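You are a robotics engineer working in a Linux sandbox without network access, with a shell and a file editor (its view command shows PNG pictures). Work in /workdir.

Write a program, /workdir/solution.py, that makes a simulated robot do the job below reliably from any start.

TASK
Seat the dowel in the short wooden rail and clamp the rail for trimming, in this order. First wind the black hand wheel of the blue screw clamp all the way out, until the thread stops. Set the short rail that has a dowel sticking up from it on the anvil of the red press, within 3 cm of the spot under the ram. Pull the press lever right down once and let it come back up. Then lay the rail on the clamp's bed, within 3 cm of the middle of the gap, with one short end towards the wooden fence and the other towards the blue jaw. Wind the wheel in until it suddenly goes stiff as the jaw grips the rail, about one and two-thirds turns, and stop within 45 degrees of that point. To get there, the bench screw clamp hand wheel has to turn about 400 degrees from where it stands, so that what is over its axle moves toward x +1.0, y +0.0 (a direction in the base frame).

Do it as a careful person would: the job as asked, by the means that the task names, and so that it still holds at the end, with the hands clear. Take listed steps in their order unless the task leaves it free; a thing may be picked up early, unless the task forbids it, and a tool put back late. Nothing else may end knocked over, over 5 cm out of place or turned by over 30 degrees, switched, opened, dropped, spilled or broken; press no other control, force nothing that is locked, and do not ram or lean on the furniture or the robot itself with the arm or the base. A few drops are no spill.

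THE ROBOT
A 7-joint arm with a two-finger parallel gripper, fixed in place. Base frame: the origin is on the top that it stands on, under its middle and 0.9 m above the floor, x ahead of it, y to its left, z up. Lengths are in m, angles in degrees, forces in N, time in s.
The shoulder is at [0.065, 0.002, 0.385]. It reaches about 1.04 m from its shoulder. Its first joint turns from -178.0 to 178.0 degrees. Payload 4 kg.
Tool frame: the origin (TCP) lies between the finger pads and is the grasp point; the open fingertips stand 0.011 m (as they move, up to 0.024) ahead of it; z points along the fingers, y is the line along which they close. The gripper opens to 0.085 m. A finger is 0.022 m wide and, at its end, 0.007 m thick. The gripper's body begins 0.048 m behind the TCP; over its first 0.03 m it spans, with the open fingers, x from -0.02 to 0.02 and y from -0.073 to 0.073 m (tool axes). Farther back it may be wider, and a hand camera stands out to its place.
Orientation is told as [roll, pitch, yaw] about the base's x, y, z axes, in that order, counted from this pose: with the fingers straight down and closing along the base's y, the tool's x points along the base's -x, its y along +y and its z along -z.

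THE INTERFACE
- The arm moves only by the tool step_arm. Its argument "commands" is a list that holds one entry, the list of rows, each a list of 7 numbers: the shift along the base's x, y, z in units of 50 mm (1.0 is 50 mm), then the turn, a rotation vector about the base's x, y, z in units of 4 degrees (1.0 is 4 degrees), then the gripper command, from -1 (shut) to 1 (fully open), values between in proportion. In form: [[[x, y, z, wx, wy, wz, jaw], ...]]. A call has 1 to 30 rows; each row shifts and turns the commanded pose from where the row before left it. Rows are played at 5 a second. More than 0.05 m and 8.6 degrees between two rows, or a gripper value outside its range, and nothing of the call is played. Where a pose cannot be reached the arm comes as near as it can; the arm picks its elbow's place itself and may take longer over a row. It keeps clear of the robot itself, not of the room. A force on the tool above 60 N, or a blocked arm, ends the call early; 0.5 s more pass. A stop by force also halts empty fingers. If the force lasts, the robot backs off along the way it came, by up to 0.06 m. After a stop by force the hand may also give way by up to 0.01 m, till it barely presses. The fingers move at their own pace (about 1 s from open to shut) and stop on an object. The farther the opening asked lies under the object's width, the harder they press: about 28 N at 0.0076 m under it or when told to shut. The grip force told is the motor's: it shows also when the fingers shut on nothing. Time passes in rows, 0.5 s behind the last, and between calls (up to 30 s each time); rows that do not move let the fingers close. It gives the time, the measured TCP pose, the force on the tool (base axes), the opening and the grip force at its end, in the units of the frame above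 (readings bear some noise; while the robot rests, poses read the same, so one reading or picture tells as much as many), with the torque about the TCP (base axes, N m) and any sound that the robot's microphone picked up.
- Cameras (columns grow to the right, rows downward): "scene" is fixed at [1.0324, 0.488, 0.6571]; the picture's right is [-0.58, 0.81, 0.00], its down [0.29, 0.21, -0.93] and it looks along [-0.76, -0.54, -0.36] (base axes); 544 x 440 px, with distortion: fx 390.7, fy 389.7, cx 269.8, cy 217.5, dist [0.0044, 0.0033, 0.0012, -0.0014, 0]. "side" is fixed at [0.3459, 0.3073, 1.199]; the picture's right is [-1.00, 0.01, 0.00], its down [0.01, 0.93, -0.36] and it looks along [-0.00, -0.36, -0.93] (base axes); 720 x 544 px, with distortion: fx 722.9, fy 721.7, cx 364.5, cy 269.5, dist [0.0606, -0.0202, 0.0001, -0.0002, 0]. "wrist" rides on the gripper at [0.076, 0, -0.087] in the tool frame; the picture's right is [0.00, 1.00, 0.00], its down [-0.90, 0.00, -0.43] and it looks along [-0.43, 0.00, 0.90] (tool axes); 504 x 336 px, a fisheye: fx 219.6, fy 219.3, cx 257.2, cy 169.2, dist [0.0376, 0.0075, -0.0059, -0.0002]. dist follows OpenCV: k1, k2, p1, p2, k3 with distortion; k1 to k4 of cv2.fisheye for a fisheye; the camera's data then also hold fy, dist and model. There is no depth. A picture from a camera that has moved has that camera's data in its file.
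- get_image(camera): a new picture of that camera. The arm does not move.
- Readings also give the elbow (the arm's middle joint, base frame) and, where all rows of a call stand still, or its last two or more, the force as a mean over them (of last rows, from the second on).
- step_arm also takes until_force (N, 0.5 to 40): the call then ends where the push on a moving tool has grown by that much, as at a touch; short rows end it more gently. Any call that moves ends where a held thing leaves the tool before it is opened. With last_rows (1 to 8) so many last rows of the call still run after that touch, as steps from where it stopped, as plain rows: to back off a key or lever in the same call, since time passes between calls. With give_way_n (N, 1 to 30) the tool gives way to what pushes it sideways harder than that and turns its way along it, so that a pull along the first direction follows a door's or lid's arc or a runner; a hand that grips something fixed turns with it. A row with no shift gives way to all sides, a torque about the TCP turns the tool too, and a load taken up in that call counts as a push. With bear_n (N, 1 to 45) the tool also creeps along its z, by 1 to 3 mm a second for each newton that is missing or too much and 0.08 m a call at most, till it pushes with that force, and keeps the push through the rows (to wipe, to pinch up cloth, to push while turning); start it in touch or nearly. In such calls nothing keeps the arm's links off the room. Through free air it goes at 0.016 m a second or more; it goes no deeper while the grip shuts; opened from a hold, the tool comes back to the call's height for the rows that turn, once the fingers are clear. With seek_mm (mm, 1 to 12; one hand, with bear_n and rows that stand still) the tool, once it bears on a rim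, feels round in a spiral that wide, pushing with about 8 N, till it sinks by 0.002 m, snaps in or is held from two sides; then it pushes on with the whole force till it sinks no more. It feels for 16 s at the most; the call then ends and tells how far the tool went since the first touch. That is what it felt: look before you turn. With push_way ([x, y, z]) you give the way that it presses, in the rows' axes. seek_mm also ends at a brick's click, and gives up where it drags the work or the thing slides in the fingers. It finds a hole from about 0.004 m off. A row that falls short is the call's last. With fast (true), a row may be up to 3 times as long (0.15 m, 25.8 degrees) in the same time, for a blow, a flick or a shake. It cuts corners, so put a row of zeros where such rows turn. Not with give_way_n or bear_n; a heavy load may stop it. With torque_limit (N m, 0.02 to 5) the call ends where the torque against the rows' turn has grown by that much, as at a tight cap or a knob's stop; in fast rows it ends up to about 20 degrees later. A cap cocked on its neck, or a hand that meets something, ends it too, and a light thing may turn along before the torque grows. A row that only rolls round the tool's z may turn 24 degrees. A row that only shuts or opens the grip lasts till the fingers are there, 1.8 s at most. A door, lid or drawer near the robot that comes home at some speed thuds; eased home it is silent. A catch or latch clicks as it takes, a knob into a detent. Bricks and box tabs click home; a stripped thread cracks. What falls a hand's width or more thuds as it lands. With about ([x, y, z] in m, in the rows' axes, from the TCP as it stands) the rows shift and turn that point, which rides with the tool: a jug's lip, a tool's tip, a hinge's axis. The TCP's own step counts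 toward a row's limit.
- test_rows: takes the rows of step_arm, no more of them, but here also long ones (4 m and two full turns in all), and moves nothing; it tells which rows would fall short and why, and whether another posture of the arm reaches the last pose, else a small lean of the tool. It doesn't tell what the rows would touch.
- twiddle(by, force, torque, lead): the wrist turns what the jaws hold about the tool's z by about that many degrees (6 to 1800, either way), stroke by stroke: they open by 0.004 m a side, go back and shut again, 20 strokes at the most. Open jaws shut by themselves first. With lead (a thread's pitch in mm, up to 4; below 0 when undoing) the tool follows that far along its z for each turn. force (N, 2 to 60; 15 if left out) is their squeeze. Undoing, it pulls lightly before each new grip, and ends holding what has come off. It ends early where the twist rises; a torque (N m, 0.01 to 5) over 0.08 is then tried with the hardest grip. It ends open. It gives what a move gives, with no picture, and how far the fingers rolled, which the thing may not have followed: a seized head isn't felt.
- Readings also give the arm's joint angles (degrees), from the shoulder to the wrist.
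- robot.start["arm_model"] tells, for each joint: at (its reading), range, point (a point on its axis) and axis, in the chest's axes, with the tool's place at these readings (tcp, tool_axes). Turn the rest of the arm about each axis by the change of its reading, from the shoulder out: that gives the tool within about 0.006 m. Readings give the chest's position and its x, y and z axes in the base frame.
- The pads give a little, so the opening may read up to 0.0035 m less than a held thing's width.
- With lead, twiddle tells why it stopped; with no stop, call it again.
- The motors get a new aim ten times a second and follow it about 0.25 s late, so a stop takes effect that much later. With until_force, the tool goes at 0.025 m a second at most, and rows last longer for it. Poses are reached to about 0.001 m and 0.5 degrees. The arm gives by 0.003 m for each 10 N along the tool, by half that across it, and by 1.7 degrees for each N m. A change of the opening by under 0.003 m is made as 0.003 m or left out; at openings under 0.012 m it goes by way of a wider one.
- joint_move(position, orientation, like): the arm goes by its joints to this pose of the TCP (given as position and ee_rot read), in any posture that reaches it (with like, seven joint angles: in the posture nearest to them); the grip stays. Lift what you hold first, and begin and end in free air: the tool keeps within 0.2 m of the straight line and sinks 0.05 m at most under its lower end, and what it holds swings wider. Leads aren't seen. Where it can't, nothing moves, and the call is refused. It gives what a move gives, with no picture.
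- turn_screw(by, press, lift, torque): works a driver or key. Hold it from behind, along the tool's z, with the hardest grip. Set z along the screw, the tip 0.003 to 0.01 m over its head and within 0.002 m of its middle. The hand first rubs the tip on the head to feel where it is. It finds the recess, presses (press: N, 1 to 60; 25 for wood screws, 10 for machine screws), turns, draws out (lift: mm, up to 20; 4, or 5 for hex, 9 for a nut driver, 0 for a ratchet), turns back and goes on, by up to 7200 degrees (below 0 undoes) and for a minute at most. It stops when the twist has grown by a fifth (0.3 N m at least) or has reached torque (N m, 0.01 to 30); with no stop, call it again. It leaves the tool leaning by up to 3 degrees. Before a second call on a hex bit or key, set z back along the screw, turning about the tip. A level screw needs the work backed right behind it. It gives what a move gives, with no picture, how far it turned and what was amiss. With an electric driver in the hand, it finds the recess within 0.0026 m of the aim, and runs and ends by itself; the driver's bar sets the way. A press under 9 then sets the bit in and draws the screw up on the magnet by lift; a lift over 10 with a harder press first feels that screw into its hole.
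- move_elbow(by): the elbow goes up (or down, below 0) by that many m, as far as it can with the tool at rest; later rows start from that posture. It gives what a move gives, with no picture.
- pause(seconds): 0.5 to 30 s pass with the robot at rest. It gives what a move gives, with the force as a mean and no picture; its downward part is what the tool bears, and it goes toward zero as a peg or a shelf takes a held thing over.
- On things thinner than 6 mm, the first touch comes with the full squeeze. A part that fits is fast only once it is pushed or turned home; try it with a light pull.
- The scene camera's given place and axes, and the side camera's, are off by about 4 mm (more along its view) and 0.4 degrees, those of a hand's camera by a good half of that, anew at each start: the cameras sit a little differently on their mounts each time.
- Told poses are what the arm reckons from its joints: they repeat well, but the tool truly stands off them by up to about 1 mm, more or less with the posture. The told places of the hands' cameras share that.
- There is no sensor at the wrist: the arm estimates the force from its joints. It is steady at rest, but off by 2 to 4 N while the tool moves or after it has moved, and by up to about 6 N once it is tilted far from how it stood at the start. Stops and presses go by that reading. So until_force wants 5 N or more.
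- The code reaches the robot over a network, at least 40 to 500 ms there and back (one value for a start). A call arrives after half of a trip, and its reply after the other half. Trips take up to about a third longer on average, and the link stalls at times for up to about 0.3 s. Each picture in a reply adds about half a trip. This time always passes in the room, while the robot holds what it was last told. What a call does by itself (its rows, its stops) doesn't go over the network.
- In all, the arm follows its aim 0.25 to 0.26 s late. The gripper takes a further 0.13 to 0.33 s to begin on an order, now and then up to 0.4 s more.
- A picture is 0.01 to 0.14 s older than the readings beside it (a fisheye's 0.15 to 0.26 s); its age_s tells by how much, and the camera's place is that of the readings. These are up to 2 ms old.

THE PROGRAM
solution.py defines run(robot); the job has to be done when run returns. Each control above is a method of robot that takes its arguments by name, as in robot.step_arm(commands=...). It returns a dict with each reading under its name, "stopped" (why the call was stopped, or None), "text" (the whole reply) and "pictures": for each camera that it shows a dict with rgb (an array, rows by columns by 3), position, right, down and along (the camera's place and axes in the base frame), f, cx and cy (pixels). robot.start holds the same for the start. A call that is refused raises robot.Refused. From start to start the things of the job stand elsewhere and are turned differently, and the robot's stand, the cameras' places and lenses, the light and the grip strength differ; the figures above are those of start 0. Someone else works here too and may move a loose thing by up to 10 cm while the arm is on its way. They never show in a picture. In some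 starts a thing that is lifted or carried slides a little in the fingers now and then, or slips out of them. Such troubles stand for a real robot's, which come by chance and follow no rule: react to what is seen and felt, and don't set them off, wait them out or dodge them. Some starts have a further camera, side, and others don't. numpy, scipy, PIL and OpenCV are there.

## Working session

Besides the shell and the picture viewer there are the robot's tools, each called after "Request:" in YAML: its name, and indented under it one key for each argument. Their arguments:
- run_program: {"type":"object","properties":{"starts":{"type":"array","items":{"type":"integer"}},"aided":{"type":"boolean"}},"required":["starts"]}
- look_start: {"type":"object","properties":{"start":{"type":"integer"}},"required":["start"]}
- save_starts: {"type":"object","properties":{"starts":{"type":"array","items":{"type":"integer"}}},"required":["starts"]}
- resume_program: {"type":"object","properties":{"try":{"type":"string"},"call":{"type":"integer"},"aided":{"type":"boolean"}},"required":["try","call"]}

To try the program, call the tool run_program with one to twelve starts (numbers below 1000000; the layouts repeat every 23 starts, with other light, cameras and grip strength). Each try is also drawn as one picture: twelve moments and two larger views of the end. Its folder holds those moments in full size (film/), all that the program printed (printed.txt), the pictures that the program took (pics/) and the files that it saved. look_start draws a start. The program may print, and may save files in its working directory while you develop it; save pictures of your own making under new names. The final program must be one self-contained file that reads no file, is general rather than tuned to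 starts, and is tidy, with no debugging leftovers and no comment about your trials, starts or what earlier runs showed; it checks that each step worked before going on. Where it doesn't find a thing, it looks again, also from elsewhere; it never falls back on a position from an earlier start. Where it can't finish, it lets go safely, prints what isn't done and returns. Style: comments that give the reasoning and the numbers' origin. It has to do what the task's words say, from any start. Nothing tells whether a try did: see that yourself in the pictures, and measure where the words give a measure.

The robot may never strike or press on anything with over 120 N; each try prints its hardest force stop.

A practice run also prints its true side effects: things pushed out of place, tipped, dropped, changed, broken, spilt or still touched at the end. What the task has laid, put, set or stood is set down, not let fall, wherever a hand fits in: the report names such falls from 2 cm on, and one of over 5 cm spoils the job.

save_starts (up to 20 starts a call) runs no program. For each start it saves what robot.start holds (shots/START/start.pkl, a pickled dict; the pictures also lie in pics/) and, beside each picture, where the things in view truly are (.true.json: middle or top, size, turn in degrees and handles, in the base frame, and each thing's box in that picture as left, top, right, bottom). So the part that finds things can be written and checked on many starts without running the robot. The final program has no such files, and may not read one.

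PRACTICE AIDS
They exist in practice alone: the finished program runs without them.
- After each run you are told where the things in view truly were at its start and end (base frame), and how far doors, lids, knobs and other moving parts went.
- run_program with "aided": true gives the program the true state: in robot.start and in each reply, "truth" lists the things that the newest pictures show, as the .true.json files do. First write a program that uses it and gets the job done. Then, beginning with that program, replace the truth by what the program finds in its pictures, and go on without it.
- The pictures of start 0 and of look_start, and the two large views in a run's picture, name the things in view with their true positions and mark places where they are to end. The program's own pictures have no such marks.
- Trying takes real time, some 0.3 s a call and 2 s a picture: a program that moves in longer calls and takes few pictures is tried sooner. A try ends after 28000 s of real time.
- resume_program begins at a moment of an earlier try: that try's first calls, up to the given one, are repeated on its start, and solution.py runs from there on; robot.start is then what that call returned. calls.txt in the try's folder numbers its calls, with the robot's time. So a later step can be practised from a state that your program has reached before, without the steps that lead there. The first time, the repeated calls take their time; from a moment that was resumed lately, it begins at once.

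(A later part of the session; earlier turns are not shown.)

```bash
cd /workdir/dev && cat src/b_vis.py; cat patch.py; cat drop.py; cat tq.py; cat lg.py
```

```text
# --------------------------------------------------------------------------------------- vision

# Mixes of red, green and blue that are higher on a part than on what lies around it. Pale wood
# is both brighter and less orange than the bench. The mixes are linear, so that a blurred edge
# is steepest where it truly lies.
CONTRAST = {"blue": (-0.6, 0.0, 0.6), "steel": (-0.6, 0.0, 0.6), "red": (0.7, -1.4, 0.7),
            "wood": (-1.0, 2.0, 0.0)}
CLEAR_EDGE = 0.08   # a step over 2 px, as a share of the brightness; the grain makes about 0.02


class View:
    """A wrist picture, with the camera's pose and the part of it that the hand leaves free."""

    def __init__(self, picture, tool, opening, mount):
        self.rgb = cv2.GaussianBlur(picture["rgb"].astype(np.float32), (0, 0), 0.7)
        self.told = np.eye(4)
        self.told[:3] = np.transpose([picture[k] for k in ("right", "down", "along", "position")])
        self.pose = self.told @ mount
        self.focal = np.array([picture["f"], picture["fy"]])
        self.centre = np.array([picture["cx"], picture["cy"]])
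        self.distortion = np.r_[picture["dist"][3::-1], 1.0]
        rows, columns = self.rgb.shape[:2]
        free = np.zeros((rows, columns), np.uint8)
        cv2.circle(free, (columns // 2, rows // 2), columns // 2 - 4, 1, -1)  # the lens's circle
        for part in finger_parts(opening):
            outline = self.pixels(apply(tool, skin([part], 0.02)))
            cv2.fillConvexPoly(free, cv2.convexHull(outline.round().astype(np.int32)), 0)
        self.free = cv2.erode(free, np.ones((7, 7)), borderValue=0).astype(np.float32)

    @property
    def eye(self):
        return self.pose[:3, 3]

    def pixels(self, points, pose=None):
        """Where points show, by OpenCV's fisheye model."""
        local = apply(inv(self.pose if pose is None else pose), points)
        across = norm(local[..., :2], axis=-1, keepdims=True) + 1e-12
        angle = np.arctan2(across, local[..., 2:])
        bent = angle * np.polyval(self.distortion, np.minimum(angle, 1.4) ** 2)
        return local[..., :2] / across * bent * self.focal + self.centre

    def read(self, pixels):
        """The colours at a two-dimensional array of pixels, and whether each is free."""
        pixels = pixels.astype(np.float32)
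        return (cv2.remap(self.rgb, pixels, None, cv2.INTER_LINEAR),
                cv2.remap(self.free, pixels, None, cv2.INTER_NEAREST) > 0)

    def cylinder(self, frame, radius, ends):
        """The mask of the pixels covered by a cylinder along a frame's z."""
        angles = np.radians(np.arange(0, 360, 20))
        rims = [(radius * np.cos(a), radius * np.sin(a), z) for a, z in product(angles, ends)]
        hull = cv2.convexHull((16 * self.pixels(apply(frame, rims))).round().astype(np.int32))
        return cv2.fillConvexPoly(np.zeros(self.free.shape, np.uint8), hull, 1, shift=4) > 0


def outline(part, eye):
    """Points every 6 mm on a part's outline as seen from the eye, in the part's frame, each with
    the edge's direction and the way out. A wooden top is lit better than its sides, so all of
    its edges show."""
    eye = apply(inv(part.pose), eye)
    rows = []
    for axis, signs in product(range(3), product((-1, 1), repeat=2)):
        along, side = np.eye(3)[axis], np.insert(signs, axis, 0)
        corner = side * (part.half - part.bevel)
        out = np.cross(along, eye - corner)
        out *= np.sign(out @ side) / norm(out)
        if (out * side).min() < 0:
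            if part.colour != "wood" or side[2] < 1:
                continue
            out = side * (1.0, 1.0, 0.0)
        length = part.half[axis] - part.bevel - 0.003
        for place in np.linspace(-length, length, max(0, int(length / 0.003))):
            rows.append((corner + part.bevel * out + place * along, along, out))
    return np.reshape(rows, (-1, 3, 3)).transpose(1, 0, 2)


# Edges found for a part: its points, where they show, the edges' normals there, how far off they
# are in px, and a weight from 0 to 1 for how clear each is.
Match = namedtuple("Match", "points pixels normals offsets weights")


def match(view, part, others, reach):
    """Look up to `reach` px to both sides of a part's outline for the edge that belongs to it."""
    local, along, out = outline(part, view.eye)
    points = apply(part.pose, local)
    pixels = view.pixels(points)
    tangents = view.pixels(apply(part.pose, local + 1e-4 * along)) - pixels
    tangents /= norm(tangents, axis=1, keepdims=True)
    normals = tangents[:, ::-1] * (1, -1)
    outward = view.pixels(apply(part.pose, local + 1e-4 * out)) - pixels
    normals *= np.sign((normals * outward).sum(1, keepdims=True))
    ticks = np.arange(-reach - 1.5, reach + 1.6, 0.5)
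    lines = pixels[:, None] + ticks[:, None] * normals[:, None]
    colours, free = zip(*(view.read(lines + k * tangents[:, None]) for k in (-1.5, 0, 1.5)))
    colours = np.mean(colours, 0)
    level = colours @ CONTRAST[part.colour]
    fall = (level[:, :-4] - level[:, 4:]) / (colours.mean((1, 2))[:, None] + 10)
    before, here, after = fall[:, :-2], fall[:, 1:-1], fall[:, 2:]
    ticks = ticks[3:-3]
    peaks = np.where((here > before) & (here >= after), here, 0).clip(0)
    best = np.arange(len(points)), (peaks * np.exp(-0.5 * (ticks / reach) ** 2)).argmax(1)
    curve = np.minimum((before - 2 * here + after)[best], -1e-9)
    offsets = ticks[best[1]] + (0.25 * (before - after)[best] / curve).clip(-0.5, 0.5)
    weights = np.minimum(peaks[best] / CLEAR_EDGE, 1) ** 2
    seen = free[1][:, len(ticks) // 2 + 3] & ~hidden(points, view.eye, others)
    weights *= free[1][best[0], best[1] + 3]
    found = Match(local, pixels + offsets[:, None] * normals, normals, offsets, weights)
    return Match(*(column[seen] for column in found))


def matches(views, parts, others, reach):
    return [(view, index, match(view, part, parts[:index] + parts[index + 1:] + others, reach))
            for view in views for index, part in enumerate(parts) if part.colour]


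def support(views, parts, others):
    """The share of the visible outline that lies on a clear edge, and how many points that is."""
    found = [m for _, _, m in matches(views, parts, others, 3)]
    hits = np.concatenate([m.weights * (abs(m.offsets) < 1.5) for m in found])
    return hits.sum() / max(len(hits), 1), len(hits)


def mount_error(values):
    return shift(*values[:3]) @ spin(values[3:])


def fit(views, build, guess, spread, others, reaches, calibrate=False):
    """Vary the values from which `build` makes parts until their outlines lie on the edges.

    `spread` says how far each value may be expected to lie from the guess. With `calibrate`, the
    last six values are the error of the camera's mount. Each round looks less far for edges, and
    points that miss by much count less and less, so that grain and shadows do not pull.
    """
    guess, spread = np.array(guess, float), np.array(spread, float)
    values = guess.copy()
    for reach in reaches:
        found = matches(views, build(values), others, reach)
        weights = np.concatenate([m.weights for _, _, m in found])

        def misses(trial):
            parts, result = build(trial), []
            for view, index, m in found:
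                pose = view.told @ mount_error(trial[-6:]) if calibrate else None
                shown = view.pixels(apply(parts[index].pose, m.points), pose)
                result.append(((shown - m.pixels) * m.normals).sum(1))
            return np.concatenate(result)

        miss = misses(values)
        slopes = np.transpose([misses(values + d) - miss for d in np.diag(0.01 * spread)]) / 0.01
        change = np.zeros(len(values))
        for scale in np.geomspace(reach, reach / 4, 6):
            weighted = slopes.T * weights / (1 + ((miss + slopes @ change) / scale) ** 2)
            change = -np.linalg.solve(weighted @ slopes + np.eye(len(values)),
                                      weighted @ miss + (values - guess) / spread)
        values += change * spread
        if calibrate:
            for view in views:
                view.pose = view.told @ mount_error(values[-6:])
    return values


def plan_grid(centre, half, cell, z=0.0):
    """A square grid of points at one height, with x along its rows and y down its columns."""
    ticks = np.arange(-round(half / cell), round(half / cell) + 1) * cell
    x, y = np.meshgrid(centre[0] + ticks, centre[1] + ticks)
    return np.dstack([x, y, np.full_like(x, z)])


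def mean_over(image, region):
    """The image's mean over a weighted region, for each place of the region's middle."""
    kernel = (region / max(region.sum(), 1e-9)).astype(np.float32)
    return cv2.filter2D(image.astype(np.float32), -1, kernel, borderType=cv2.BORDER_CONSTANT)


def search_fixture(views, build, colour, heights):
    """The rough x, y and yaw of a fixture anywhere in reach, from where its paint shows.

    A point can be inside a painted part only if it has that colour in every picture that shows
    it. At each height, the fixture's section is slid and turned over the map of such points.
    """
    cell, maps = 0.006, []
    for z in heights:
        grid = plan_grid((0.2, 0), 0.9, cell, z)
        painted, seen = np.ones(grid.shape[:2]), np.zeros(grid.shape[:2], bool)
        for view in views:
            colours, free = view.read(view.pixels(grid))
            share = colours @ CONTRAST[colour] / (colours.mean(2) + 10)  # paint has 0.3 and more
            painted = np.minimum(painted, np.where(free, ((share - 0.1) / 0.15).clip(0, 1), 1))
            seen |= free
        maps.append(painted * seen)
    best = (-np.inf, None)
    for yaw in range(-180, 180, 5):
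        parts = [part for part in build(flat(0, 0, yaw)) if part.colour == colour]
        score = 0
        for z, painted in zip(heights, maps):
            patch = plan_grid((0, 0), 0.25, cell, z)
            outside = distances(patch.reshape(-1, 3), parts).reshape(patch.shape[:2])
            score = score + (mean_over(painted, outside < 0.002)
                             - mean_over(painted, (outside > 0.006) & (outside < 0.03)))
        if score.max() > best[0]:
            best = score.max(), [*grid.reshape(-1, 3)[score.argmax(), :2], yaw]
    return best[0] / len(heights), best[1]


def find_fixture_in(views, build, colour, heights):
    """A fixture's pose, or None unless a good half of its outline lies on edges."""
    score, rough = search_fixture(views, build, colour, heights)
    if score < 0.05:
        return None
    pose = flat(*fit(views, lambda v: build(flat(*v)), rough, (0.02, 0.02, 5), [], (8, 6, 4, 3, 2)))
    share, points = support(views, build(pose), [])
    return pose if share > 0.52 and points > 100 else None


def search_rail(view, centre, half, floor, fixtures):
    """The four best places near a centre where a rectangle of the rail's size is paler than its
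    surroundings on all four sides. A side that faces the camera may show its lower edge better
    than its upper one, so both are tried."""
    cell, found = 0.0025, []
    size = round(RAIL_LENGTH / cell), round(RAIL_WIDTH / cell)
    for yaw in range(0, 180, 6):
        sides = []
        for z in (floor + RAIL_HEIGHT, floor):
            grid = apply(flat(*centre[:2], yaw), plan_grid((0, 0), half + 0.06, cell, z))
            colours, free = view.read(view.pixels(grid))
            pale = np.log(np.maximum(colours @ CONTRAST["wood"], 0) + 30)
            for axis, window in enumerate(((size[1] - 3, 2), (2, size[0] - 3))):
                rise = cv2.blur((np.roll(pale, -1, axis) - np.roll(pale, 1, axis)) * free, window)
                sides += [sign * np.roll(rise, sign * size[axis] // 2, axis) for sign in (1, -1)]
        sides = np.tanh(np.maximum(sides[:4], sides[4:]) / 0.1)
        score = sides.mean(0) + 0.5 * sides.min(0)
        score[norm(grid[..., :2] - centre[:2], axis=2) > half] = 0
        peaks = (score == cv2.dilate(score, np.ones((5, 5)))) & (score > 0.4)
        found += [(s, flat(*at[:2], yaw, floor)) for s, at in zip(score[peaks], grid[peaks])]
    best = []
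    for _, pose in sorted(found, key=lambda item: -item[0]):
        if (len(best) < 4 and all(norm((pose - other)[:3, 3]) > 0.012 for other in best)
                and could_lie(pose, fixtures)):
            best.append(pose)
    return best


def could_lie(rail, fixtures):
    """Whether a rough, level pose has something under it and its top in the open."""
    top = skin([block(rail @ shift(z=RAIL_HEIGHT), RAIL_WIDTH / 2, RAIL_LENGTH / 2, 0)], 0.01)
    rests = rail[2, 3] == 0 or distances(rail[None, :3, 3], fixtures)[0] < 0.01
    return rests and distances(top, fixtures).min() > -0.004


def dowel_shows(view, rail, dowel):
    """The beech dowel is 0.4 to 0.7 times as pale as the rail's top around it."""
    top, pale = rail @ shift(z=RAIL_HEIGHT), view.rgb @ CONTRAST["wood"]
    inside = view.cylinder(top, DOWEL_RADIUS - 0.001, (0, dowel)) & (view.free > 0)
    around = view.cylinder(top, 0.014, [0]) & ~view.cylinder(top, DOWEL_RADIUS + 0.002, (0, dowel))
    return inside.any() and around.any() and 0 < pale[inside].mean() < 0.8 * np.median(pale[around])


def find_rail_in(view, centre, half, last, dowel, fixtures):
    """The pose of the rail with the dowel, near a centre or where it was last, or None."""
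    def refined(rough, spread, reaches):
        def pose_of(values):
            return rough @ shift(*values[:3]) @ spin(values[3:])

        pose = pose_of(fit([view], lambda values: rail_parts(pose_of(values), dowel), np.zeros(6),
                           spread, fixtures, reaches))
        body = rail_parts(pose, dowel)[:1]
        surface = skin(body, 0.01)
        overlap = -min(distances(surface, fixtures).min(), distances(solid, body).min(),
                       surface[:, 2].min())
        if overlap > 0.007 or not dowel_shows(view, pose, dowel):
            return 0.0, pose
        share, points = support([view], rail_parts(pose, dowel), fixtures)
        return share * min(1, points / 45), pose  # the top's outline alone has about 52 points

    floors, solid = (0.0, BED_TOP, ANVIL_TOP), skin(fixtures, 0.01)
    level = [pose for floor in floors for pose in search_rail(view, centre, half, floor, fixtures)]
    if last is not None:
        level += [pose for pose in (flat(*last[:2, 3], heading(last), z) for z in floors)
                  if could_lie(pose, fixtures)]
    # It nearly always lies level. After a fall it may rest with an end or a side on an edge,
    # which is 0.018 to 0.03 m high and so tips it by about 20.
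    askew = [flat(*pose[:2, 3], heading(pose), z) @ turn(axis, sign * 20) for pose in level
             for axis, z in (("x", 0.019), ("y", 0.011)) for sign in (-1, 1)]
    for roughs, spread, reaches in ((level, (0.01, 0.01, 1e-6, 1e-3, 1e-3, 5), (6, 4, 2, 2)),
                                    (level + askew, [0.01] * 3 + [10, 10, 5], (12, 8, 5, 3, 2))):
        quality, pose = max((refined(rough, spread, reaches) for rough in roughs),
                            key=lambda result: result[0], default=(0, None))
        if quality > 0.6:
            return pose
    return None


def sag_in(view, rail, dowel, fixtures):
    """How much lower than a level pose the held rail hangs, at its lowest corner. It can slide
    down between the pads, by their length at most, and tip about the line between them."""
    def build(values):
        return rail_parts(rail @ shift(*values[:3]) @ spin(values[3:]), dowel)

    fits = [build(fit([view], build, (0, 0, -slide, 0, 0, 0), (0.001, 0.003, 0.006, 5, 0.5, 0.5),
                      fixtures, (16, 10, 6, 4, 3))) for slide in (0, 0.008, 0.016, 0.024)]
    shares = [support([view], parts, fixtures)[0] for parts in fits]
    best = fits[np.argmax(shares) if max(shares) > shares[0] + 0.15 else 0]
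    return rail[2, 3] - skin(best[:1], RAIL_LENGTH)[:, 2].min()


def wheel_angle(view, hub, guess):
    """The wheel's angle, within 70 of a guess, from the silhouette of its black crank peg. That
    is 0.008 m in radius, 0.026 m off the axle, and towards -x when the wheel is right out."""
    axle, brightest = hub @ turn("x", -90), view.rgb.max(2)
    black = np.median(brightest[view.cylinder(axle, 0.03, [0.008])])
    blackness = np.where(brightest < 1.5 * black + 12, 1, -1)
    blackness[view.cylinder(axle, 0.039, (-0.008, 0.008))] = 0
    return max(guess + np.arange(-70, 71, 2), key=lambda angle: blackness[
        view.cylinder(axle @ turn("z", -angle) @ shift(-0.026), 0.008, (0.008, 0.052))].sum())




# ---- dev logging
_run = run
class _Log:
    def __init__(s, robot):
        s.robot = robot; s.start = robot.start; s.Refused = robot.Refused; s.n = 0
    def __getattr__(s, name):
        f = getattr(s.robot, name)
        def call(**k):
            import sys
            r = f(**k); s.n += 1
            fr = sys._getframe(1); names = []
            while fr and len(names) < 3:
                if not fr.f_code.co_name.startswith('<'): names.append(fr.f_code.co_name)
                fr = fr.f_back
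            if name == 'get_image':
                print(f'  #{s.n} pic', k['camera'], [(t['name'][-11:], t.get('now') if 'now' in t else (t.get('centre'), t.get('yaw'), t.get('tilt'))) for t in r.get('truth', []) if any(w in t['name'] for w in ('wheel', 'dowel'))])
            elif name != 'pause':
                print(f'  #{s.n} {name[:5]}', '<'.join(names), r['clock'], r['position'], r['ee_rot'], 'F', r['force'], 'M', r['moment'], r['grip_width'], r['gripper_force'], [round(q) for q in r['joint angles']], r['stopped'] or '')
            return r
        return call
def _wrap(name):
    f = getattr(Job, name)
    def g(self, *a, **k):
        r = f(self, *a, **k)
        d = lambda P: None if P is None else (np.round(P[:3, 3], 4).tolist(), round(heading(P), 1), round(np.degrees(np.arccos(min(1, P[2, 2]))), 1))
        if name == 'survey': print('  ==', name, d(self.clamp), d(self.press), round(self.wheel), np.r_[np.round(self.mount[:3, 3], 4), np.round(difference(np.eye(4), self.mount)[1], 2)])
        if name == 'see_rail': print('  ==', name, r, d(self.rail))
        if name == 'lever_state': print('  ==', name, np.round(r, 1))
        if name == 'read_wheel': print('  ==', name, round(self.wheel))
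        return r
    setattr(Job, name, g)
for _n in ('survey', 'see_rail', 'read_wheel', 'lever_state'): _wrap(_n)
_sag = sag_in
def sag_in(*a):
    r = _sag(*a); print('  == sag', round(r, 4)); return r
np.set_printoptions(suppress=True, linewidth=200)
def run(robot):
    _run(_Log(robot))


# ---- dev logging
_run = run
class _Log:
    def __init__(s, robot):
        s.robot = robot; s.start = robot.start; s.Refused = robot.Refused; s.n = 0
    def __getattr__(s, name):
        f = getattr(s.robot, name)
        def call(**k):
            import sys
            r = f(**k); s.n += 1
            fr = sys._getframe(1); names = []
            while fr and len(names) < 3:
                if not fr.f_code.co_name.startswith('<'): names.append(fr.f_code.co_name)
                fr = fr.f_back
            if name == 'get_image':
                print(f'  #{s.n} pic', k['camera'], [(t['name'][-11:], t.get('now') if 'now' in t else (t.get('centre'), t.get('yaw'), t.get('tilt'))) for t in r.get('truth', []) if any(w in t['name'] for w in ('wheel', 'dowel'))])
            elif name != 'pause':
                print(f'  #{s.n} {name[:5]}', '<'.join(names), r['clock'], r['position'], r['ee_rot'], 'F', r['force'], 'M', r['moment'], r['grip_width'], r['gripper_force'], [round(q) for q in r['joint angles']], r['stopped'] or '')
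            return r
        return call
def _wrap(name):
    f = getattr(Job, name)
    def g(self, *a, **k):
        r = f(self, *a, **k)
        d = lambda P: None if P is None else (np.round(P[:3, 3], 4).tolist(), round(heading(P), 1), round(np.degrees(np.arccos(min(1, P[2, 2]))), 1))
        if name == 'survey': print('  ==', name, d(self.clamp), d(self.press), round(self.wheel), np.r_[np.round(self.mount[:3, 3], 4), np.round(difference(np.eye(4), self.mount)[1], 2)])
        if name == 'see_rail': print('  ==', name, r, d(self.rail))
        if name == 'lever_state': print('  ==', name, np.round(r, 1))
        if name == 'read_wheel': print('  ==', name, round(self.wheel))
        return r
    setattr(Job, name, g)
for _n in ('survey', 'see_rail', 'read_wheel', 'lever_state'): _wrap(_n)
_sag = sag_in
def sag_in(*a):
    r = _sag(*a); print('  == sag', round(r, 4)); return r
np.set_printoptions(suppress=True, linewidth=200)
DROPS = {'press': [0.115, 0.095, 0.078], 'clamp': [0.137, 0.125, 0.114]}
_feel = Arm.feel
def _feel2(self, poses):
    import sys
    fr = sys._getframe(1)
    if fr.f_code.co_name == 'carry':
        job = fr.f_locals['self']; kind = 'press' if job.grip is PRESS_GRIP else 'clamp'
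        if DROPS[kind]:
            d = DROPS[kind].pop(0); left = apart(self.aim, poses[-1])[0]
            d -= 0.008 if kind == 'clamp' else 0
            pose = self.aim.copy(); pose[:3, 3] = poses[-1][:3, 3] + (self.aim - poses[-1])[:3, 3] * d / left
            _feel(self, [pose]); print('  == DROP', kind, d); self.grip(OPEN)
            return False
    return _feel(self, poses)
Arm.feel = _feel2
def run(robot):
    _run(_Log(robot))
import sys,re,numpy as np
for f in sys.argv[1:]:
    L=open(f).read().split('\n'); print('=====',f)
    yaw=[float(re.search(r'float64\(([-0-9.]+)\)',l).group(1)) for l in L if '== survey' in l][0]
    ax=np.array([-np.sin(np.radians(yaw)),np.cos(np.radians(yaw)),0]); out=[]
    for l in L:
        m=re.search(r'follow<(\w+)<(\w+).* M (\[[^]]*\]) ([0-9.]+) ([0-9.]+) \[[^]]*\] ?(.*)',l)
        if m and m.group(1) in('stroke','swing_open') or m and m.group(2)=='stroke':
            t=np.dot(eval(m.group(3)),ax); k=m.group(1)
            if k=='swing_open': print(' '.join(out)); out=[f'idle {t:+.2f}']
            elif k=='grip': out.append(f'grip {t:+.2f} ({m.group(4)},{m.group(5)}N) |')
            else: out.append(f'{t:+.2f}'+('!' if m.group(6) else ''))
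        if 'read_wheel' in l: print('   ',l.strip(), re.search(r"wheel', ([-0-9.]+)",prev).group(1) if "wheel'," in prev else '')
        prev=l
import sys,re
def short(l):
    l=l.rstrip().replace('np.float64','').replace('step_ follow<','').replace("'",'').replace(', ',',')
    l=re.sub(r"\(( hand wheel|l press ram)[^)]*\),?",'',l)
    l=re.sub(r" M \[[^]]*\]",'',l)
    return l.strip()
L=open(sys.argv[1]).read().split('\n')
skip=sys.argv[2] if len(sys.argv)>2 else 'wind|stroke'
for l in L:
    if not re.search(skip,l): print(short(l))
```

```bash
cd /workdir && ls; ls tries 2>/dev/null | head -30; find . -name printed.txt | sort | tail -20
```

```text
__pycache__
dev
pics
runs
shots
solution.py
start0
./runs/003_start0/printed.txt
./runs/004_start0/printed.txt
./runs/005_start0/printed.txt
./runs/006_start0/printed.txt
./runs/007_start0/printed.txt
./runs/008_start0/printed.txt
./runs/008_start2/printed.txt
./runs/009_start0/printed.txt
./runs/009_start2/printed.txt
./runs/010_start10/printed.txt
./runs/010_start4/printed.txt
./runs/010_start8/printed.txt
./runs/010_start9/printed.txt
./runs/011_start1/printed.txt
./runs/011_start3/printed.txt
```

```bash
cd /workdir && python3 dev/tq.py runs/011_start3/printed.txt runs/010_start8/printed.txt runs/010_start4/printed.txt runs/010_start9/printed.txt runs/010_start10/printed.txt runs/011_start1/printed.txt
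```

```text
===== runs/011_start3/printed.txt
    == read_wheel 403 400.0

idle -0.18 grip -0.21 (0.0715,22.6N) | -0.07
idle -0.11 grip -0.08 (0.0707,22.0N) | -0.15
idle -0.28 grip -0.13 (0.0712,22.6N) | +0.02
idle -0.07 grip -0.14 (0.0715,23.0N) | +0.03
idle +0.06 grip +0.03 (0.07,22.8N) | +0.18
idle +0.20 grip +0.18 (0.0715,23.2N) | -0.11 -0.12 -0.09 -0.09 -0.18 -0.86 -0.59 -0.56 -1.00 -1.10 -1.19 -1.08 -0.30 -0.80
idle -0.17 grip -0.10 (0.0715,22.3N) | -1.01 -0.84 -0.78 -0.35 -0.84 -1.25 -1.36 -1.31 -0.91 -1.17 -0.74 -0.45 -1.35 -1.14 -1.12 -0.72 -0.61 -0.56
    == read_wheel -84 0.0
===== runs/010_start8/printed.txt
    == read_wheel 400 400.0

idle +0.05 grip +0.01 (0.0716,23.1N) | -0.46
idle -0.06 grip -0.19 (0.0713,22.6N) | -0.07
idle +0.10 grip -0.04 (0.0707,22.5N) | -0.21
idle -0.13 grip -0.15 (0.0716,22.7N) | -0.40
idle -0.23 grip -0.20 (0.0697,22.9N) | -0.31
idle +0.03 grip -0.06 (0.0716,22.1N) | -0.11 -0.11 -0.33 -0.10 -0.39 -1.31
    == read_wheel 4 0.0
    == read_wheel 0 0.0
idle +0.07
idle -0.13 grip -0.16 (0.0713,22.5N) | +0.05
idle -0.32 grip -0.48 (0.0699,23.1N) | -0.19
idle -0.45 grip -0.34 (0.0716,23.2N) | +0.07
idle -0.26 grip -0.34 (0.0705,22.7N) | -0.06
idle -0.23 grip -0.23 (0.0713,22.7N) | -0.12
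idle -0.20 grip -0.24 (0.0713,22.2N) | +0.02
idle -0.25 grip -0.17 (0.0699,23.1N) | +0.12
idle -0.16 grip -0.15 (0.0716,23.1N) | -0.16
idle -0.57 grip -0.29 (0.0699,22.9N) | -0.10 -0.02 -0.01 +0.36 +0.30 +0.52
    == read_wheel 597 599.0
===== runs/010_start4/printed.txt
    == read_wheel 401 400.0

idle +0.20 grip +0.27 (0.0716,32.1N) | +0.24
idle +0.18 grip -0.01 (0.0713,32.1N) | +0.25
idle -0.10 grip -0.10 (0.0705,32.5N) | -0.16
idle +0.04 grip +0.33 (0.0716,32.3N) | -0.06
idle +0.28 grip +0.13 (0.0699,32.4N) | -0.09
idle +0.05 grip +0.08 (0.0716,32.0N) | +0.26 +0.21 +0.46 +0.52 +0.16 -0.30 -0.63 -0.35 -1.12
    == read_wheel 6 0.1
    == read_wheel 2 0.1
idle -0.04
idle +0.09 grip +0.01 (0.0707,32.4N) | +0.34
idle +0.16 grip +0.18 (0.0713,32.8N) | +0.19
idle -0.04 grip +0.13 (0.0716,32.7N) | +0.06
idle -0.13 grip -0.04 (0.0699,32.2N) | +0.21
idle -0.02 grip -0.13 (0.0716,31.8N) | +0.23
idle -0.17 grip -0.18 (0.0705,32.6N) | +0.20
idle +0.08 grip +0.01 (0.0713,32.2N) | +0.30
idle -0.21 grip -0.14 (0.0713,32.4N) | -0.01 +0.02
idle +0.01 grip +0.11 (0.0705,32.1N) | -0.04 -0.03 -0.06 +0.26 +0.50 +0.90 +1.27
    == read_wheel 598 602.4
===== runs/010_start9/printed.txt
    == read_wheel 401 400.0

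idle -0.16 grip -0.20 (0.0712,32.4N) | +0.16
idle -0.19 grip +0.00 (0.0715,32.5N) | -0.23
idle -0.11 grip -0.16 (0.0695,32.6N) | -0.11
idle -0.16 grip -0.10 (0.0715,32.6N) | +0.28
idle -0.21 grip -0.26 (0.0707,31.6N) | +0.12
idle -0.16 grip +0.04 (0.0705,32.4N) | +0.04 +0.01 +0.16 +0.02 -0.01 -0.01 -0.11 -0.91 -1.04 -1.56
    == read_wheel 2 0.0
    == read_wheel 2 0.0
idle +0.04
idle +0.23 grip +0.02 (0.0707,32.8N) | +0.17
idle +0.02 grip +0.01 (0.0712,32.3N) | -0.08
idle +0.04 grip +0.10 (0.0712,32.8N) | +0.01
idle -0.07 grip -0.02 (0.0705,32.7N) | -0.22
idle +0.08 grip -0.01 (0.0715,32.3N) | -0.16
idle -0.01 grip +0.22 (0.0695,32.5N) | +0.02
idle -0.08 grip -0.12 (0.0715,32.6N) | -0.28
idle -0.08 grip -0.08 (0.0707,32.4N) | +0.18 +0.14
idle -0.08 grip +0.01 (0.0715,32.8N) | -0.16 +0.17 +0.43 +0.82 +0.61 +0.08 +0.89 +1.56
    == read_wheel 600 603.7
===== runs/010_start10/printed.txt
    == read_wheel 403 400.0

idle +0.03 grip +0.11 (0.0715,33.2N) | +0.05
idle +0.14 grip +0.09 (0.0705,32.1N) | +0.06
idle +0.18 grip +0.07 (0.0715,32.3N) | -0.03
idle -0.16 grip -0.01 (0.0712,32.3N) | +0.09
idle -0.24 grip +0.01 (0.0705,32.7N) | +0.04
idle -0.20 grip -0.04 (0.0715,32.9N) | -0.22 -0.16 -0.21 -0.16 -0.24! -0.47! -1.65
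    == read_wheel 4 0.0
    == read_wheel 4 0.0
idle -0.43
idle +0.35 grip +0.18 (0.0712,32.1N) | -0.05
idle +0.23 grip +0.25 (0.0705,32.5N) | +0.23
idle +0.08 grip +0.28 (0.0715,32.5N) | -0.34
idle -0.07 grip +0.23 (0.0697,32.8N) | -0.00
idle +0.12 grip +0.23 (0.0715,32.9N) | +0.03
idle +0.19 grip +0.15 (0.0707,32.2N) | +0.31
idle +0.18 grip +0.23 (0.0707,32.2N) | +0.29
idle +0.28 grip +0.30 (0.0715,32.5N) | -0.07 +0.04
idle +0.13 grip +0.21 (0.0697,32.8N) | +0.03 -0.08 -0.02 +0.19 +0.01 +0.57 +0.88 +1.55
    == read_wheel 600 604.0
===== runs/011_start1/printed.txt
    == read_wheel 402 400.0

idle -0.02 grip +0.02 (0.0715,27.5N) | -0.35
idle -0.20 grip -0.31 (0.0708,27.7N) | -0.42
idle -0.17 grip -0.29 (0.0713,27.6N) | -0.49
idle -0.20 grip -0.24 (0.0715,27.4N) | -0.48
idle -0.41 grip -0.42 (0.0696,27.5N) | -0.47
idle -0.11 grip -0.25 (0.0715,27.5N) | -0.24 -0.07 -0.17 -0.31 -0.27 -1.21 -1.02 -0.50 -1.24 -1.46 -1.54
    == read_wheel 6 -0.0
    == read_wheel 6 -0.0
idle -0.17
idle -0.17 grip -0.18 (0.0713,27.2N) | -0.51
idle -0.22 grip -0.19 (0.0703,27.4N) | -0.29
idle -0.01 grip -0.04 (0.0715,27.3N) | -0.21
idle -0.22 grip -0.16 (0.0701,28.0N) | -0.33
idle -0.30 grip -0.28 (0.0715,27.4N) | -0.41
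idle -0.24 grip -0.31 (0.0713,27.1N) | -0.26
idle -0.29 grip -0.36 (0.0708,27.7N) | -0.00
idle -0.24 grip -0.09 (0.0715,27.8N) | -0.30 -0.20
idle -0.21 grip -0.16 (0.0696,28.1N) | -0.31 -0.29 -0.21 -0.22 +0.01 -0.25 +0.75 +1.39
    == read_wheel 600 603.8
```

```bash
cd /workdir && cat runs/011_start3/printed.txt | cut -c1-260 | sed -n 1,140p
```

```text
  #1 step_ follow<grip<survey 1.4 [0.0917, 0.365, 0.55] [0.0, 0.0, -0.1] F [0.0, 0.0, 0.0] M [0.01, 0.0, 0.0] 0.0853 0.1 [58, 10, -34, 71, 6, 101, 89] 
  #2 joint swing_to<survey<g 3.8 [0.2781, 0.3432, 0.5596] [0.1, 0.1, -45.1] F [-0.4, -1.6, 0.0] M [0.3, 0.0, 0.09] 0.0853 0.1 [57, 14, -1, 62, 0, 104, 77] 
  #4 pic wrist [(' hand wheel', 400.0), ('arted dowel', ([0.371, 0.383, 0.015], 135.0, 0)), ('press lever', -0.0), ('l press ram', -0.0)]
  #5 step_ follow<travel<survey 10.6 [0.3572, 0.4914, 0.2404] [0.0, -35.1, -44.4] F [0.1, -2.3, -0.8] M [0.29, 0.43, 0.11] 0.0853 0.1 [77, 56, 5, 57, 26, 85, 56] 
  #7 pic wrist [(' hand wheel', 400.0), ('arted dowel', ([0.371, 0.383, 0.015], 135.0, 0)), ('press lever', -0.0), ('l press ram', -0.0), ('beech dowel', 0.0)]
  #8 step_ follow<travel<survey 14.3 [0.3197, 0.3151, 0.2397] [0.2, -14.9, -45.1] F [-0.4, -0.6, -1.1] M [0.23, 0.22, 0.04] 0.0853 0.1 [61, 28, -1, 106, 19, 52, 61] 
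  #10 pic wrist [(' hand wheel', 400.0), ('arted dowel', ([0.371, 0.383, 0.015], 135.0, 0)), ('press lever', -0.0), ('l press ram', -0.0), ('beech dowel', 0.0)]
  #11 step_ follow<travel<survey 19.3 [0.2846, 0.2795, 0.2006] [-0.1, -5.0, -135.6] F [-0.9, -0.4, -0.1] M [0.28, -0.07, 0.11] 0.0853 0.1 [61, 28, 14, 115, -10, 43, 4] 
  #12 joint swing_to<raise_elbow<travel 20.8 [0.2844, 0.2795, 0.2002] [0.0, -5.0, -135.4] F [-0.5, -0.5, -1.4] M [0.27, -0.17, 0.02] 0.0853 0.1 [51, 28, 1, 115, -1, 42, -5] 
  #14 pic wrist [(' hand wheel', 400.0), ('arted dowel', ([0.371, 0.383, 0.015], 135.0, 0)), ('press lever', -0.0), ('beech dowel', 0.0), ('l press ram', -0.0)]
  #15 step_ follow<travel<survey 25.9 [0.1933, 0.275, 0.1589] [-0.1, -20.0, -44.9] F [-0.2, -1.3, -2.3] M [0.18, 0.15, 0.29] 0.0853 0.0 [71, 34, -12, 123, 35, 42, 23] 
  #16 joint swing_to<raise_elbow<travel 27.3 [0.193, 0.2728, 0.1598] [-0.1, -20.0, -45.1] F [-0.7, -0.3, -1.9] M [0.15, 0.21, 0.19] 0.0853 0.1 [78, 33, -2, 124, 28, 39, 30] 
  #18 pic wrist [(' hand wheel', 400.0), ('arted dowel', ([0.371, 0.383, 0.015], 135.0, 0)), ('press lever', -0.0), ('beech dowel', 0.0), ('l press ram', -0.0)]
  == see_rail True ([0.3707, 0.3831, -0.0], np.float64(45.1), np.float64(0.0))
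  == survey ([0.3677, 0.0562, 0.0], np.float64(45.1), np.float64(0.0)) ([0.5106, 0.3385, 0.0], np.float64(45.4), np.float64(0.0)) 419 [ 0.0007 -0.0023  0.0064 -0.08   -0.11   -0.16  ]
  #19 step_ follow<travel<wind 34.5 [0.1298, 0.3693, 0.1288] [-32.8, -12.7, -36.6] F [0.2, -2.0, -1.2] M [0.23, 0.13, -0.12] 0.0853 0.0 [68, 57, -16, 83, 8, 76, 54] 
  #20 joint swing_to<raise_elbow<travel 36.1 [0.1308, 0.3686, 0.128] [-32.8, -12.8, -36.8] F [-0.2, -2.3, -1.5] M [0.27, 0.1, -0.08] 0.0853 0.2 [76, 56, 0, 84, -2, 75, 64] 
  #22 pic wrist [(' hand wheel', 400.0), ('arted dowel', ([0.371, 0.383, 0.015], 135.0, 0)), ('press lever', -0.0), ('beech dowel', 0.0), ('l press ram', -0.0)]
  == read_wheel 403
  #23 step_ follow<move_in<wind 38.8 [0.1232, 0.3471, 0.0946] [-32.8, -12.8, -36.7] F [-0.8, -0.8, -1.4] M [0.11, 0.34, 0.11] 0.0853 0.1 [76, 58, -1, 89, -2, 68, 64] 
  #24 step_ follow<feel<_feel2 42.0 [0.1124, 0.3142, 0.0454] [-32.9, -12.8, -36.7] F [0.4, -1.2, -1.1] M [0.38, 0.32, -0.24] 0.0853 0.1 [77, 61, -1, 95, -3, 58, 64] 
  #25 step_ follow<swing_open<wind 43.7 [0.1101, 0.3132, 0.0468] [7.2, -14.8, -46.9] F [-1.2, -1.5, -1.9] M [0.25, 0.0, 0.13] 0.0853 0.1 [109, 51, 19, 126, 1, 12, 37] 
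  #26 step_ follow<grip<stroke 45.7 [0.1103, 0.3135, 0.0466] [7.4, -14.8, -46.8] F [-1.8, 1.4, -0.9] M [0.2, -0.09, 0.07] 0.0715 22.6 [109, 51, 19, 126, 1, 12, 37] 
  #27 step_ follow<stroke<wind 49.2 [0.1131, 0.3182, 0.044] [-68.7, -5.3, -30.8] F [-0.2, -0.6, -0.4] M [0.39, 0.29, -0.34] 0.0715 22.4 [68, 87, -8, 58, -4, 103, 74] 
  #28 step_ follow<grip<wind 50.5 [0.1129, 0.3168, 0.0443] [-68.7, -5.5, -30.8] F [-1.3, -3.9, -0.8] M [0.3, 0.38, -0.2] 0.0853 0.0 [68, 87, -8, 58, -4, 103, 74] 
  #29 step_ follow<swing_open<wind 53.2 [0.1088, 0.3145, 0.0471] [4.0, -14.9, -46.0] F [0.1, -1.4, -2.6] M [0.36, 0.2, 0.0] 0.0853 0.0 [104, 50, 16, 124, 3, 16, 38] 
  #30 step_ follow<grip<stroke 55.2 [0.1091, 0.3149, 0.0467] [4.2, -15.0, -45.9] F [-0.1, 1.9, -2.0] M [0.19, 0.08, -0.05] 0.0707 22.0 [105, 50, 16, 124, 3, 15, 38] 
  #31 step_ follow<stroke<wind 58.4 [0.1117, 0.3193, 0.0438] [-68.6, -5.3, -30.7] F [-0.2, 0.2, -0.1] M [0.57, 0.36, -0.13] 0.0707 22.8 [68, 87, -8, 58, -3, 103, 73] 
  #32 step_ follow<grip<wind 59.7 [0.1116, 0.3181, 0.044] [-68.5, -5.6, -31.1] F [-0.4, -3.0, -0.6] M [0.55, 0.33, -0.31] 0.0853 0.0 [68, 87, -8, 58, -4, 103, 73] 
  #33 step_ follow<swing_open<wind 62.4 [0.1076, 0.3151, 0.0477] [4.3, -14.7, -46.1] F [-1.6, -2.2, -1.4] M [0.29, -0.11, -0.06] 0.0853 0.1 [105, 50, 15, 124, 5, 15, 36] 
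  #34 step_ follow<grip<stroke 64.4 [0.1083, 0.3157, 0.0475] [4.5, -14.9, -46.2] F [-1.1, 1.7, -1.2] M [0.09, -0.1, -0.13] 0.0712 22.6 [105, 50, 15, 124, 4, 15, 36] 
  #35 step_ follow<stroke<wind 67.6 [0.1112, 0.3207, 0.0442] [-68.9, -5.4, -30.7] F [0.8, -0.1, -0.9] M [0.37, 0.4, -0.38] 0.0712 23.0 [68, 87, -9, 57, -3, 104, 72] 
  #36 step_ follow<grip<wind 68.9 [0.1101, 0.3197, 0.0442] [-68.6, -5.8, -30.8] F [0.6, -2.7, -1.3] M [0.3, 0.42, -0.56] 0.0853 0.1 [68, 87, -9, 58, -3, 103, 72] 
  #37 step_ follow<swing_open<wind 71.7 [0.1073, 0.3164, 0.0469] [4.1, -14.8, -46.0] F [-0.6, -0.8, -2.2] M [0.18, 0.08, 0.08] 0.0853 0.0 [104, 50, 14, 124, 6, 16, 35] 
  #38 step_ follow<grip<stroke 73.7 [0.1073, 0.3166, 0.0467] [4.3, -14.9, -46.0] F [0.1, 2.3, -2.1] M [0.16, -0.04, 0.05] 0.0715 23.0 [104, 50, 15, 124, 6, 16, 35] 
  #39 step_ follow<stroke<wind 77.0 [0.1098, 0.3215, 0.0439] [-68.6, -5.3, -30.9] F [0.6, 0.2, -0.9] M [0.46, 0.5, -0.09] 0.0715 23.1 [67, 87, -10, 57, -2, 103, 72] 
  #40 step_ follow<grip<wind 78.3 [0.1093, 0.321, 0.0445] [-68.6, -5.7, -30.9] F [0.4, -1.1, -0.8] M [0.4, 0.51, -0.16] 0.0853 0.1 [67, 87, -10, 58, -2, 103, 72] 
  #41 step_ follow<swing_open<wind 81.1 [0.1061, 0.317, 0.0471] [4.3, -14.8, -46.2] F [-1.1, -0.6, -0.2] M [0.1, 0.18, 0.01] 0.0853 0.1 [104, 50, 14, 124, 7, 16, 33] 
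  #42 step_ follow<grip<stroke 82.9 [0.1063, 0.3177, 0.0469] [4.4, -14.9, -46.1] F [-1.8, -0.2, -1.5] M [0.05, 0.09, 0.08] 0.07 22.8 [104, 50, 14, 124, 7, 16, 33] 
  #43 step_ follow<stroke<wind 86.0 [0.109, 0.3227, 0.0443] [-68.8, -5.2, -30.7] F [2.8, -1.1, -0.7] M [0.15, 0.4, -0.07] 0.0695 23.0 [67, 88, -11, 57, -2, 104, 71] 
  #44 step_ follow<grip<wind 87.5 [0.108, 0.3215, 0.0444] [-68.6, -5.7, -31.2] F [0.4, -3.3, -1.5] M [0.15, 0.42, -0.29] 0.0853 0.0 [67, 87, -11, 58, -2, 103, 71] 
  #45 step_ follow<swing_open<wind 90.4 [0.1051, 0.3187, 0.0475] [4.2, -15.1, -46.1] F [0.3, -0.2, -2.3] M [0.04, 0.32, 0.12] 0.0853 0.1 [104, 50, 14, 123, 8, 17, 32] 
  #46 step_ follow<grip<stroke 92.4 [0.1053, 0.3188, 0.047] [4.2, -15.1, -46.2] F [-0.7, -0.1, -1.3] M [-0.1, 0.15, 0.12] 0.0715 23.2 [104, 50, 14, 123, 8, 16, 32] 
  #47 step_ follow<stroke<wind 93.9 [0.1063, 0.3203, 0.0471] [-16.7, -14.6, -40.6] F [1.4, -1.7, -1.6] M [0.13, -0.03, 0.13] 0.0715 22.6 [82, 54, -2, 108, 6, 40, 48] 
  #48 step_ follow<stroke<wind 94.8 [0.1064, 0.3206, 0.047] [-20.7, -14.3, -39.6] F [-0.2, -1.9, -1.1] M [0.17, 0.0, 0.19] 0.0715 22.5 [80, 56, -4, 104, 5, 45, 51] 
  #49 step_ follow<stroke<wind 95.8 [0.1066, 0.3209, 0.0465] [-24.6, -13.9, -38.7] F [-0.4, -2.2, -0.2] M [0.25, 0.13, 0.1] 0.0715 22.6 [77, 58, -5, 101, 4, 50, 53] 
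  #50 step_ follow<stroke<wind 96.7 [0.1068, 0.3212, 0.0464] [-28.8, -13.4, -37.7] F [-0.9, -2.1, -2.2] M [0.22, 0.1, 0.04] 0.0715 22.5 [76, 60, -6, 97, 3, 55, 57] 
  #51 step_ follow<stroke<wind 97.6 [0.1068, 0.3214, 0.0462] [-32.7, -12.9, -36.8] F [-0.8, -2.7, 0.1] M [0.3, 0.05, 0.06] 0.0715 22.5 [74, 62, -6, 94, 2, 59, 59] 
  #52 step_ follow<stroke<wind 98.5 [0.1069, 0.3214, 0.0459] [-35.3, -12.3, -36.3] F [-1.4, -3.3, 0.1] M [0.77, -0.45, -0.07] 0.0715 22.8 [73, 63, -7, 92, 2, 62, 60] 
  #53 step_ follow<stroke<wind 99.5 [0.1074, 0.3219, 0.0462] [-39.9, -11.6, -35.5] F [1.3, -4.2, -1.1] M [0.65, -0.18, -0.09] 0.0707 21.9 [72, 66, -8, 87, 1, 68, 62] 
  #54 step_ follow<stroke<wind 100.4 [0.1077, 0.3226, 0.0464] [-44.1, -10.9, -34.5] F [1.5, -4.2, -0.6] M [0.62, -0.17, -0.07] 0.07 18.8 [70, 69, -9, 83, 1, 73, 64] 
  #55 step_ follow<stroke<wind 101.4 [0.108, 0.3228, 0.0461] [-47.0, -10.1, -34.3] F [1.7, -3.1, -1.3] M [0.99, -0.42, -0.35] 0.0695 18.4 [69, 71, -9, 80, 0, 76, 65] 
  #56 step_ follow<stroke<wind 102.3 [0.1078, 0.3228, 0.0455] [-50.9, -9.8, -33.2] F [1.9, -2.5, -1.7] M [1.05, -0.51, -0.11] 0.0707 20.8 [69, 74, -10, 76, 0, 82, 66] 
  #57 step_ follow<stroke<wind 103.2 [0.1079, 0.323, 0.0452] [-54.7, -8.7, -32.9] F [2.3, -5.2, -1.0] M [1.19, -0.49, -0.16] 0.0712 22.5 [68, 76, -10, 72, 0, 86, 67] 
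  #58 step_ follow<stroke<wind 104.1 [0.108, 0.3235, 0.0451] [-59.3, -7.9, -32.0] F [2.8, -4.3, 0.1] M [1.08, -0.44, -0.23] 0.0715 22.6 [68, 80, -11, 67, 0, 92, 68] 
  #59 step_ follow<stroke<wind 105.2 [0.1077, 0.3234, 0.0446] [-63.4, -6.8, -31.4] F [1.9, -3.1, -0.8] M [0.46, 0.04, -0.17] 0.0715 22.9 [67, 83, -11, 63, -1, 97, 69] 
  #60 step_ follow<stroke<wind 106.2 [0.1081, 0.3239, 0.0443] [-67.2, -5.8, -31.2] F [3.1, -2.6, -0.6] M [1.02, -0.11, -0.42] 0.0712 22.2 [67, 86, -12, 58, -1, 102, 70] 
  #61 step_ follow<grip<wind 107.5 [0.1075, 0.3234, 0.0445] [-68.6, -5.4, -31.0] F [-1.1, -3.0, -1.7] M [0.33, 0.54, -0.2] 0.0848 0.1 [67, 87, -12, 57, -2, 104, 71] 
  #62 step_ follow<swing_open<wind 110.4 [0.1037, 0.3203, 0.0472] [4.5, -14.8, -46.3] F [-1.6, -1.1, -0.9] M [0.13, -0.11, 0.13] 0.0848 0.1 [104, 50, 13, 123, 9, 16, 31] 
  #63 step_ follow<grip<stroke 112.4 [0.1036, 0.3203, 0.0469] [4.4, -14.9, -46.2] F [-1.2, -1.2, -0.5] M [0.01, -0.13, 0.07] 0.0715 22.3 [104, 50, 13, 123, 9, 16, 31] 
  #64 step_ follow<stroke<wind 113.4 [0.1039, 0.3202, 0.0464] [1.8, -15.2, -45.5] F [-2.7, -3.5, -1.4] M [0.76, -0.67, 0.11] 0.0715 23.4 [101, 50, 11, 121, 9, 20, 33] 
  #65 step_ follow<stroke<wind 114.3 [0.1041, 0.3204, 0.0463] [-2.3, -15.0, -44.4] F [-1.8, -3.8, -1.1] M [0.84, -0.34, 0.1] 0.0715 22.2 [95, 50, 7, 119, 9, 24, 36] 
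  #66 step_ follow<stroke<wind 115.3 [0.1044, 0.3207, 0.0469] [-6.6, -14.9, -43.3] F [-2.0, -3.5, -0.3] M [0.77, -0.33, 0.03] 0.0712 21.8 [90, 51, 3, 116, 8, 29, 40] 
  #67 step_ follow<stroke<wind 116.2 [0.1047, 0.321, 0.0471] [-11.6, -14.9, -42.0] F [-2.1, -1.3, -1.2] M [0.29, -0.2, 0.0] 0.0705 20.7 [86, 52, 0, 112, 7, 35, 44] 
  #68 step_ follow<stroke<wind 117.2 [0.1051, 0.3213, 0.0472] [-15.4, -14.5, -41.0] F [-1.8, -4.3, -1.5] M [0.77, -0.42, 0.01] 0.0695 18.5 [83, 54, -2, 109, 7, 39, 47] 
  #69 step_ follow<stroke<wind 118.1 [0.1052, 0.3217, 0.0468] [-18.3, -14.3, -40.4] F [-3.8, -4.5, -0.9] M [0.9, -0.87, 0.05] 0.07 20.1 [81, 55, -4, 106, 6, 42, 49] 
  #70 step_ follow<stroke<wind 119.0 [0.1054, 0.3218, 0.0465] [-22.7, -13.8, -39.3] F [-3.7, -4.9, -0.7] M [1.1, -0.82, 0.06] 0.0712 22.2 [78, 57, -5, 103, 5, 47, 52] 
  #71 step_ follow<stroke<wind 119.9 [0.1056, 0.322, 0.0464] [-26.8, -13.3, -38.4] F [-2.5, -5.3, -0.6] M [1.16, -0.69, -0.04] 0.0715 23.1 [76, 59, -7, 99, 5, 52, 54] 
  #72 step_ follow<stroke<wind 120.8 [0.1059, 0.322, 0.0461] [-31.1, -13.0, -37.4] F [-1.3, -4.7, -1.6] M [0.83, -0.46, -0.1] 0.0715 22.8 [74, 61, -8, 95, 4, 58, 56] 
  #73 step_ follow<stroke<wind 121.8 [0.1063, 0.3225, 0.0464] [-35.2, -12.2, -36.6] F [-0.7, -5.0, 1.3] M [1.04, -0.61, -0.05] 0.0715 22.6 [72, 63, -9, 91, 3, 62, 58] 
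  #74 step_ follow<stroke<wind 122.7 [0.1066, 0.3233, 0.0464] [-39.8, -11.6, -35.7] F [-0.4, -4.4, 0.7] M [0.82, -0.22, -0.14] 0.0707 21.6 [70, 66, -10, 87, 3, 68, 60] 
  #75 step_ follow<stroke<wind 123.7 [0.1068, 0.3237, 0.0463] [-44.1, -10.7, -34.7] F [1.3, -4.1, 0.2] M [0.64, 0.01, -0.12] 0.07 19.4 [69, 69, -10, 83, 2, 73, 62] 
  #76 step_ follow<stroke<wind 124.6 [0.107, 0.3239, 0.0462] [-47.0, -10.3, -34.4] F [0.0, -5.6, 0.7] M [1.27, -0.64, -0.29] 0.0695 18.5 [69, 71, -11, 80, 2, 77, 63] 
  #77 step_ follow<stroke<wind 125.6 [0.1069, 0.3239, 0.0453] [-50.9, -9.8, -33.5] F [0.3, -6.5, -0.9] M [1.21, -0.4, -0.25] 0.0707 21.1 [68, 74, -11, 76, 1, 82, 64] 
  #78 step_ follow<stroke<wind 126.5 [0.1079, 0.3247, 0.046] [-54.6, -8.9, -32.7] F [1.2, -4.4, 0.1] M [0.99, -0.6, -0.09] 0.0712 22.4 [68, 77, -12, 72, 1, 86, 66] 
  #79 step_ follow<stroke<wind 127.4 [0.1079, 0.3249, 0.0455] [-59.3, -7.6, -32.2] F [1.3, -5.1, 0.6] M [0.91, -0.11, -0.35] 0.072 23.2 [67, 80, -12, 67, 1, 92, 67] 
  #80 step_ follow<stroke<wind 128.4 [0.1072, 0.3248, 0.0448] [-63.1, -6.8, -31.6] F [1.1, -1.9, 0.4] M [0.72, -0.14, -0.19] 0.0715 23.5 [67, 83, -13, 63, 0, 97, 68] 
  #81 step_ follow<stroke<wind 129.3 [0.107, 0.3247, 0.0443] [-67.2, -5.9, -31.0] F [0.8, -4.8, -1.5] M [0.72, -0.07, -0.22] 0.0712 22.3 [66, 87, -13, 58, 0, 102, 69] 
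  #82 step_ follow<grip<wind 130.8 [0.1068, 0.3249, 0.0441] [-68.6, -5.4, -30.9] F [-1.2, -2.2, 0.3] M [0.37, 0.36, -0.18] 0.0853 0.1 [66, 88, -13, 57, 0, 104, 70] 
  #83 step_ follow<swing_open<wind 132.5 [0.1053, 0.3233, 0.0469] [-32.8, -12.7, -36.9] F [-0.6, -0.9, -1.2] M [0.22, 0.34, -0.07] 0.0848 0.0 [73, 62, -8, 93, 3, 60, 58] 
  #84 step_ follow<draw_back<wind 134.4 [0.1232, 0.3782, 0.1285] [-32.9, -12.6, -36.8] F [-0.9, -1.3, -1.4] M [0.17, 0.2, 0.04] 0.0853 0.1 [72, 57, -9, 82, 3, 76, 58] 
  #85 joint swing_to<raise_elbow<wind 135.7 [0.1221, 0.3766, 0.1281] [-33.0, -12.6, -36.8] F [0.0, -1.3, -1.8] M [0.3, 0.31, 0.0] 0.0848 0.1 [78, 56, 0, 82, -4, 76, 64] 
  #87 pic wrist [(' hand wheel', 0.0), ('arted dowel', ([0.371, 0.383, 0.015], 135.0, 0)), ('press lever', -0.0), ('beech dowel', 0.0), ('l press ram', -0.0)]
  == read_wheel -84
Stopped: the wheel did not come to its outer stop. Not done: wind the wheel out; seat the dowel in the press; clamp the rail
  #88 step_ follow<grip<give_up 138.2 [0.1223, 0.3766, 0.1281] [-33.0, -12.6, -36.8] F [0.0, -1.3, -1.8] M [0.3, 0.3, 0.01] 0.0848 0.1 [78, 56, 0, 82, -4, 76, 64] 
  #89 step_ follow<draw_back<give_up 139.8 [0.1368, 0.4202, 0.1933] [-32.9, -12.6, -36.8] F [-0.5, -1.3, -1.3] M [0.44, 0.19, 0.11] 0.0848 0.0 [77, 55, 0, 70, -3, 90, 63] 
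```

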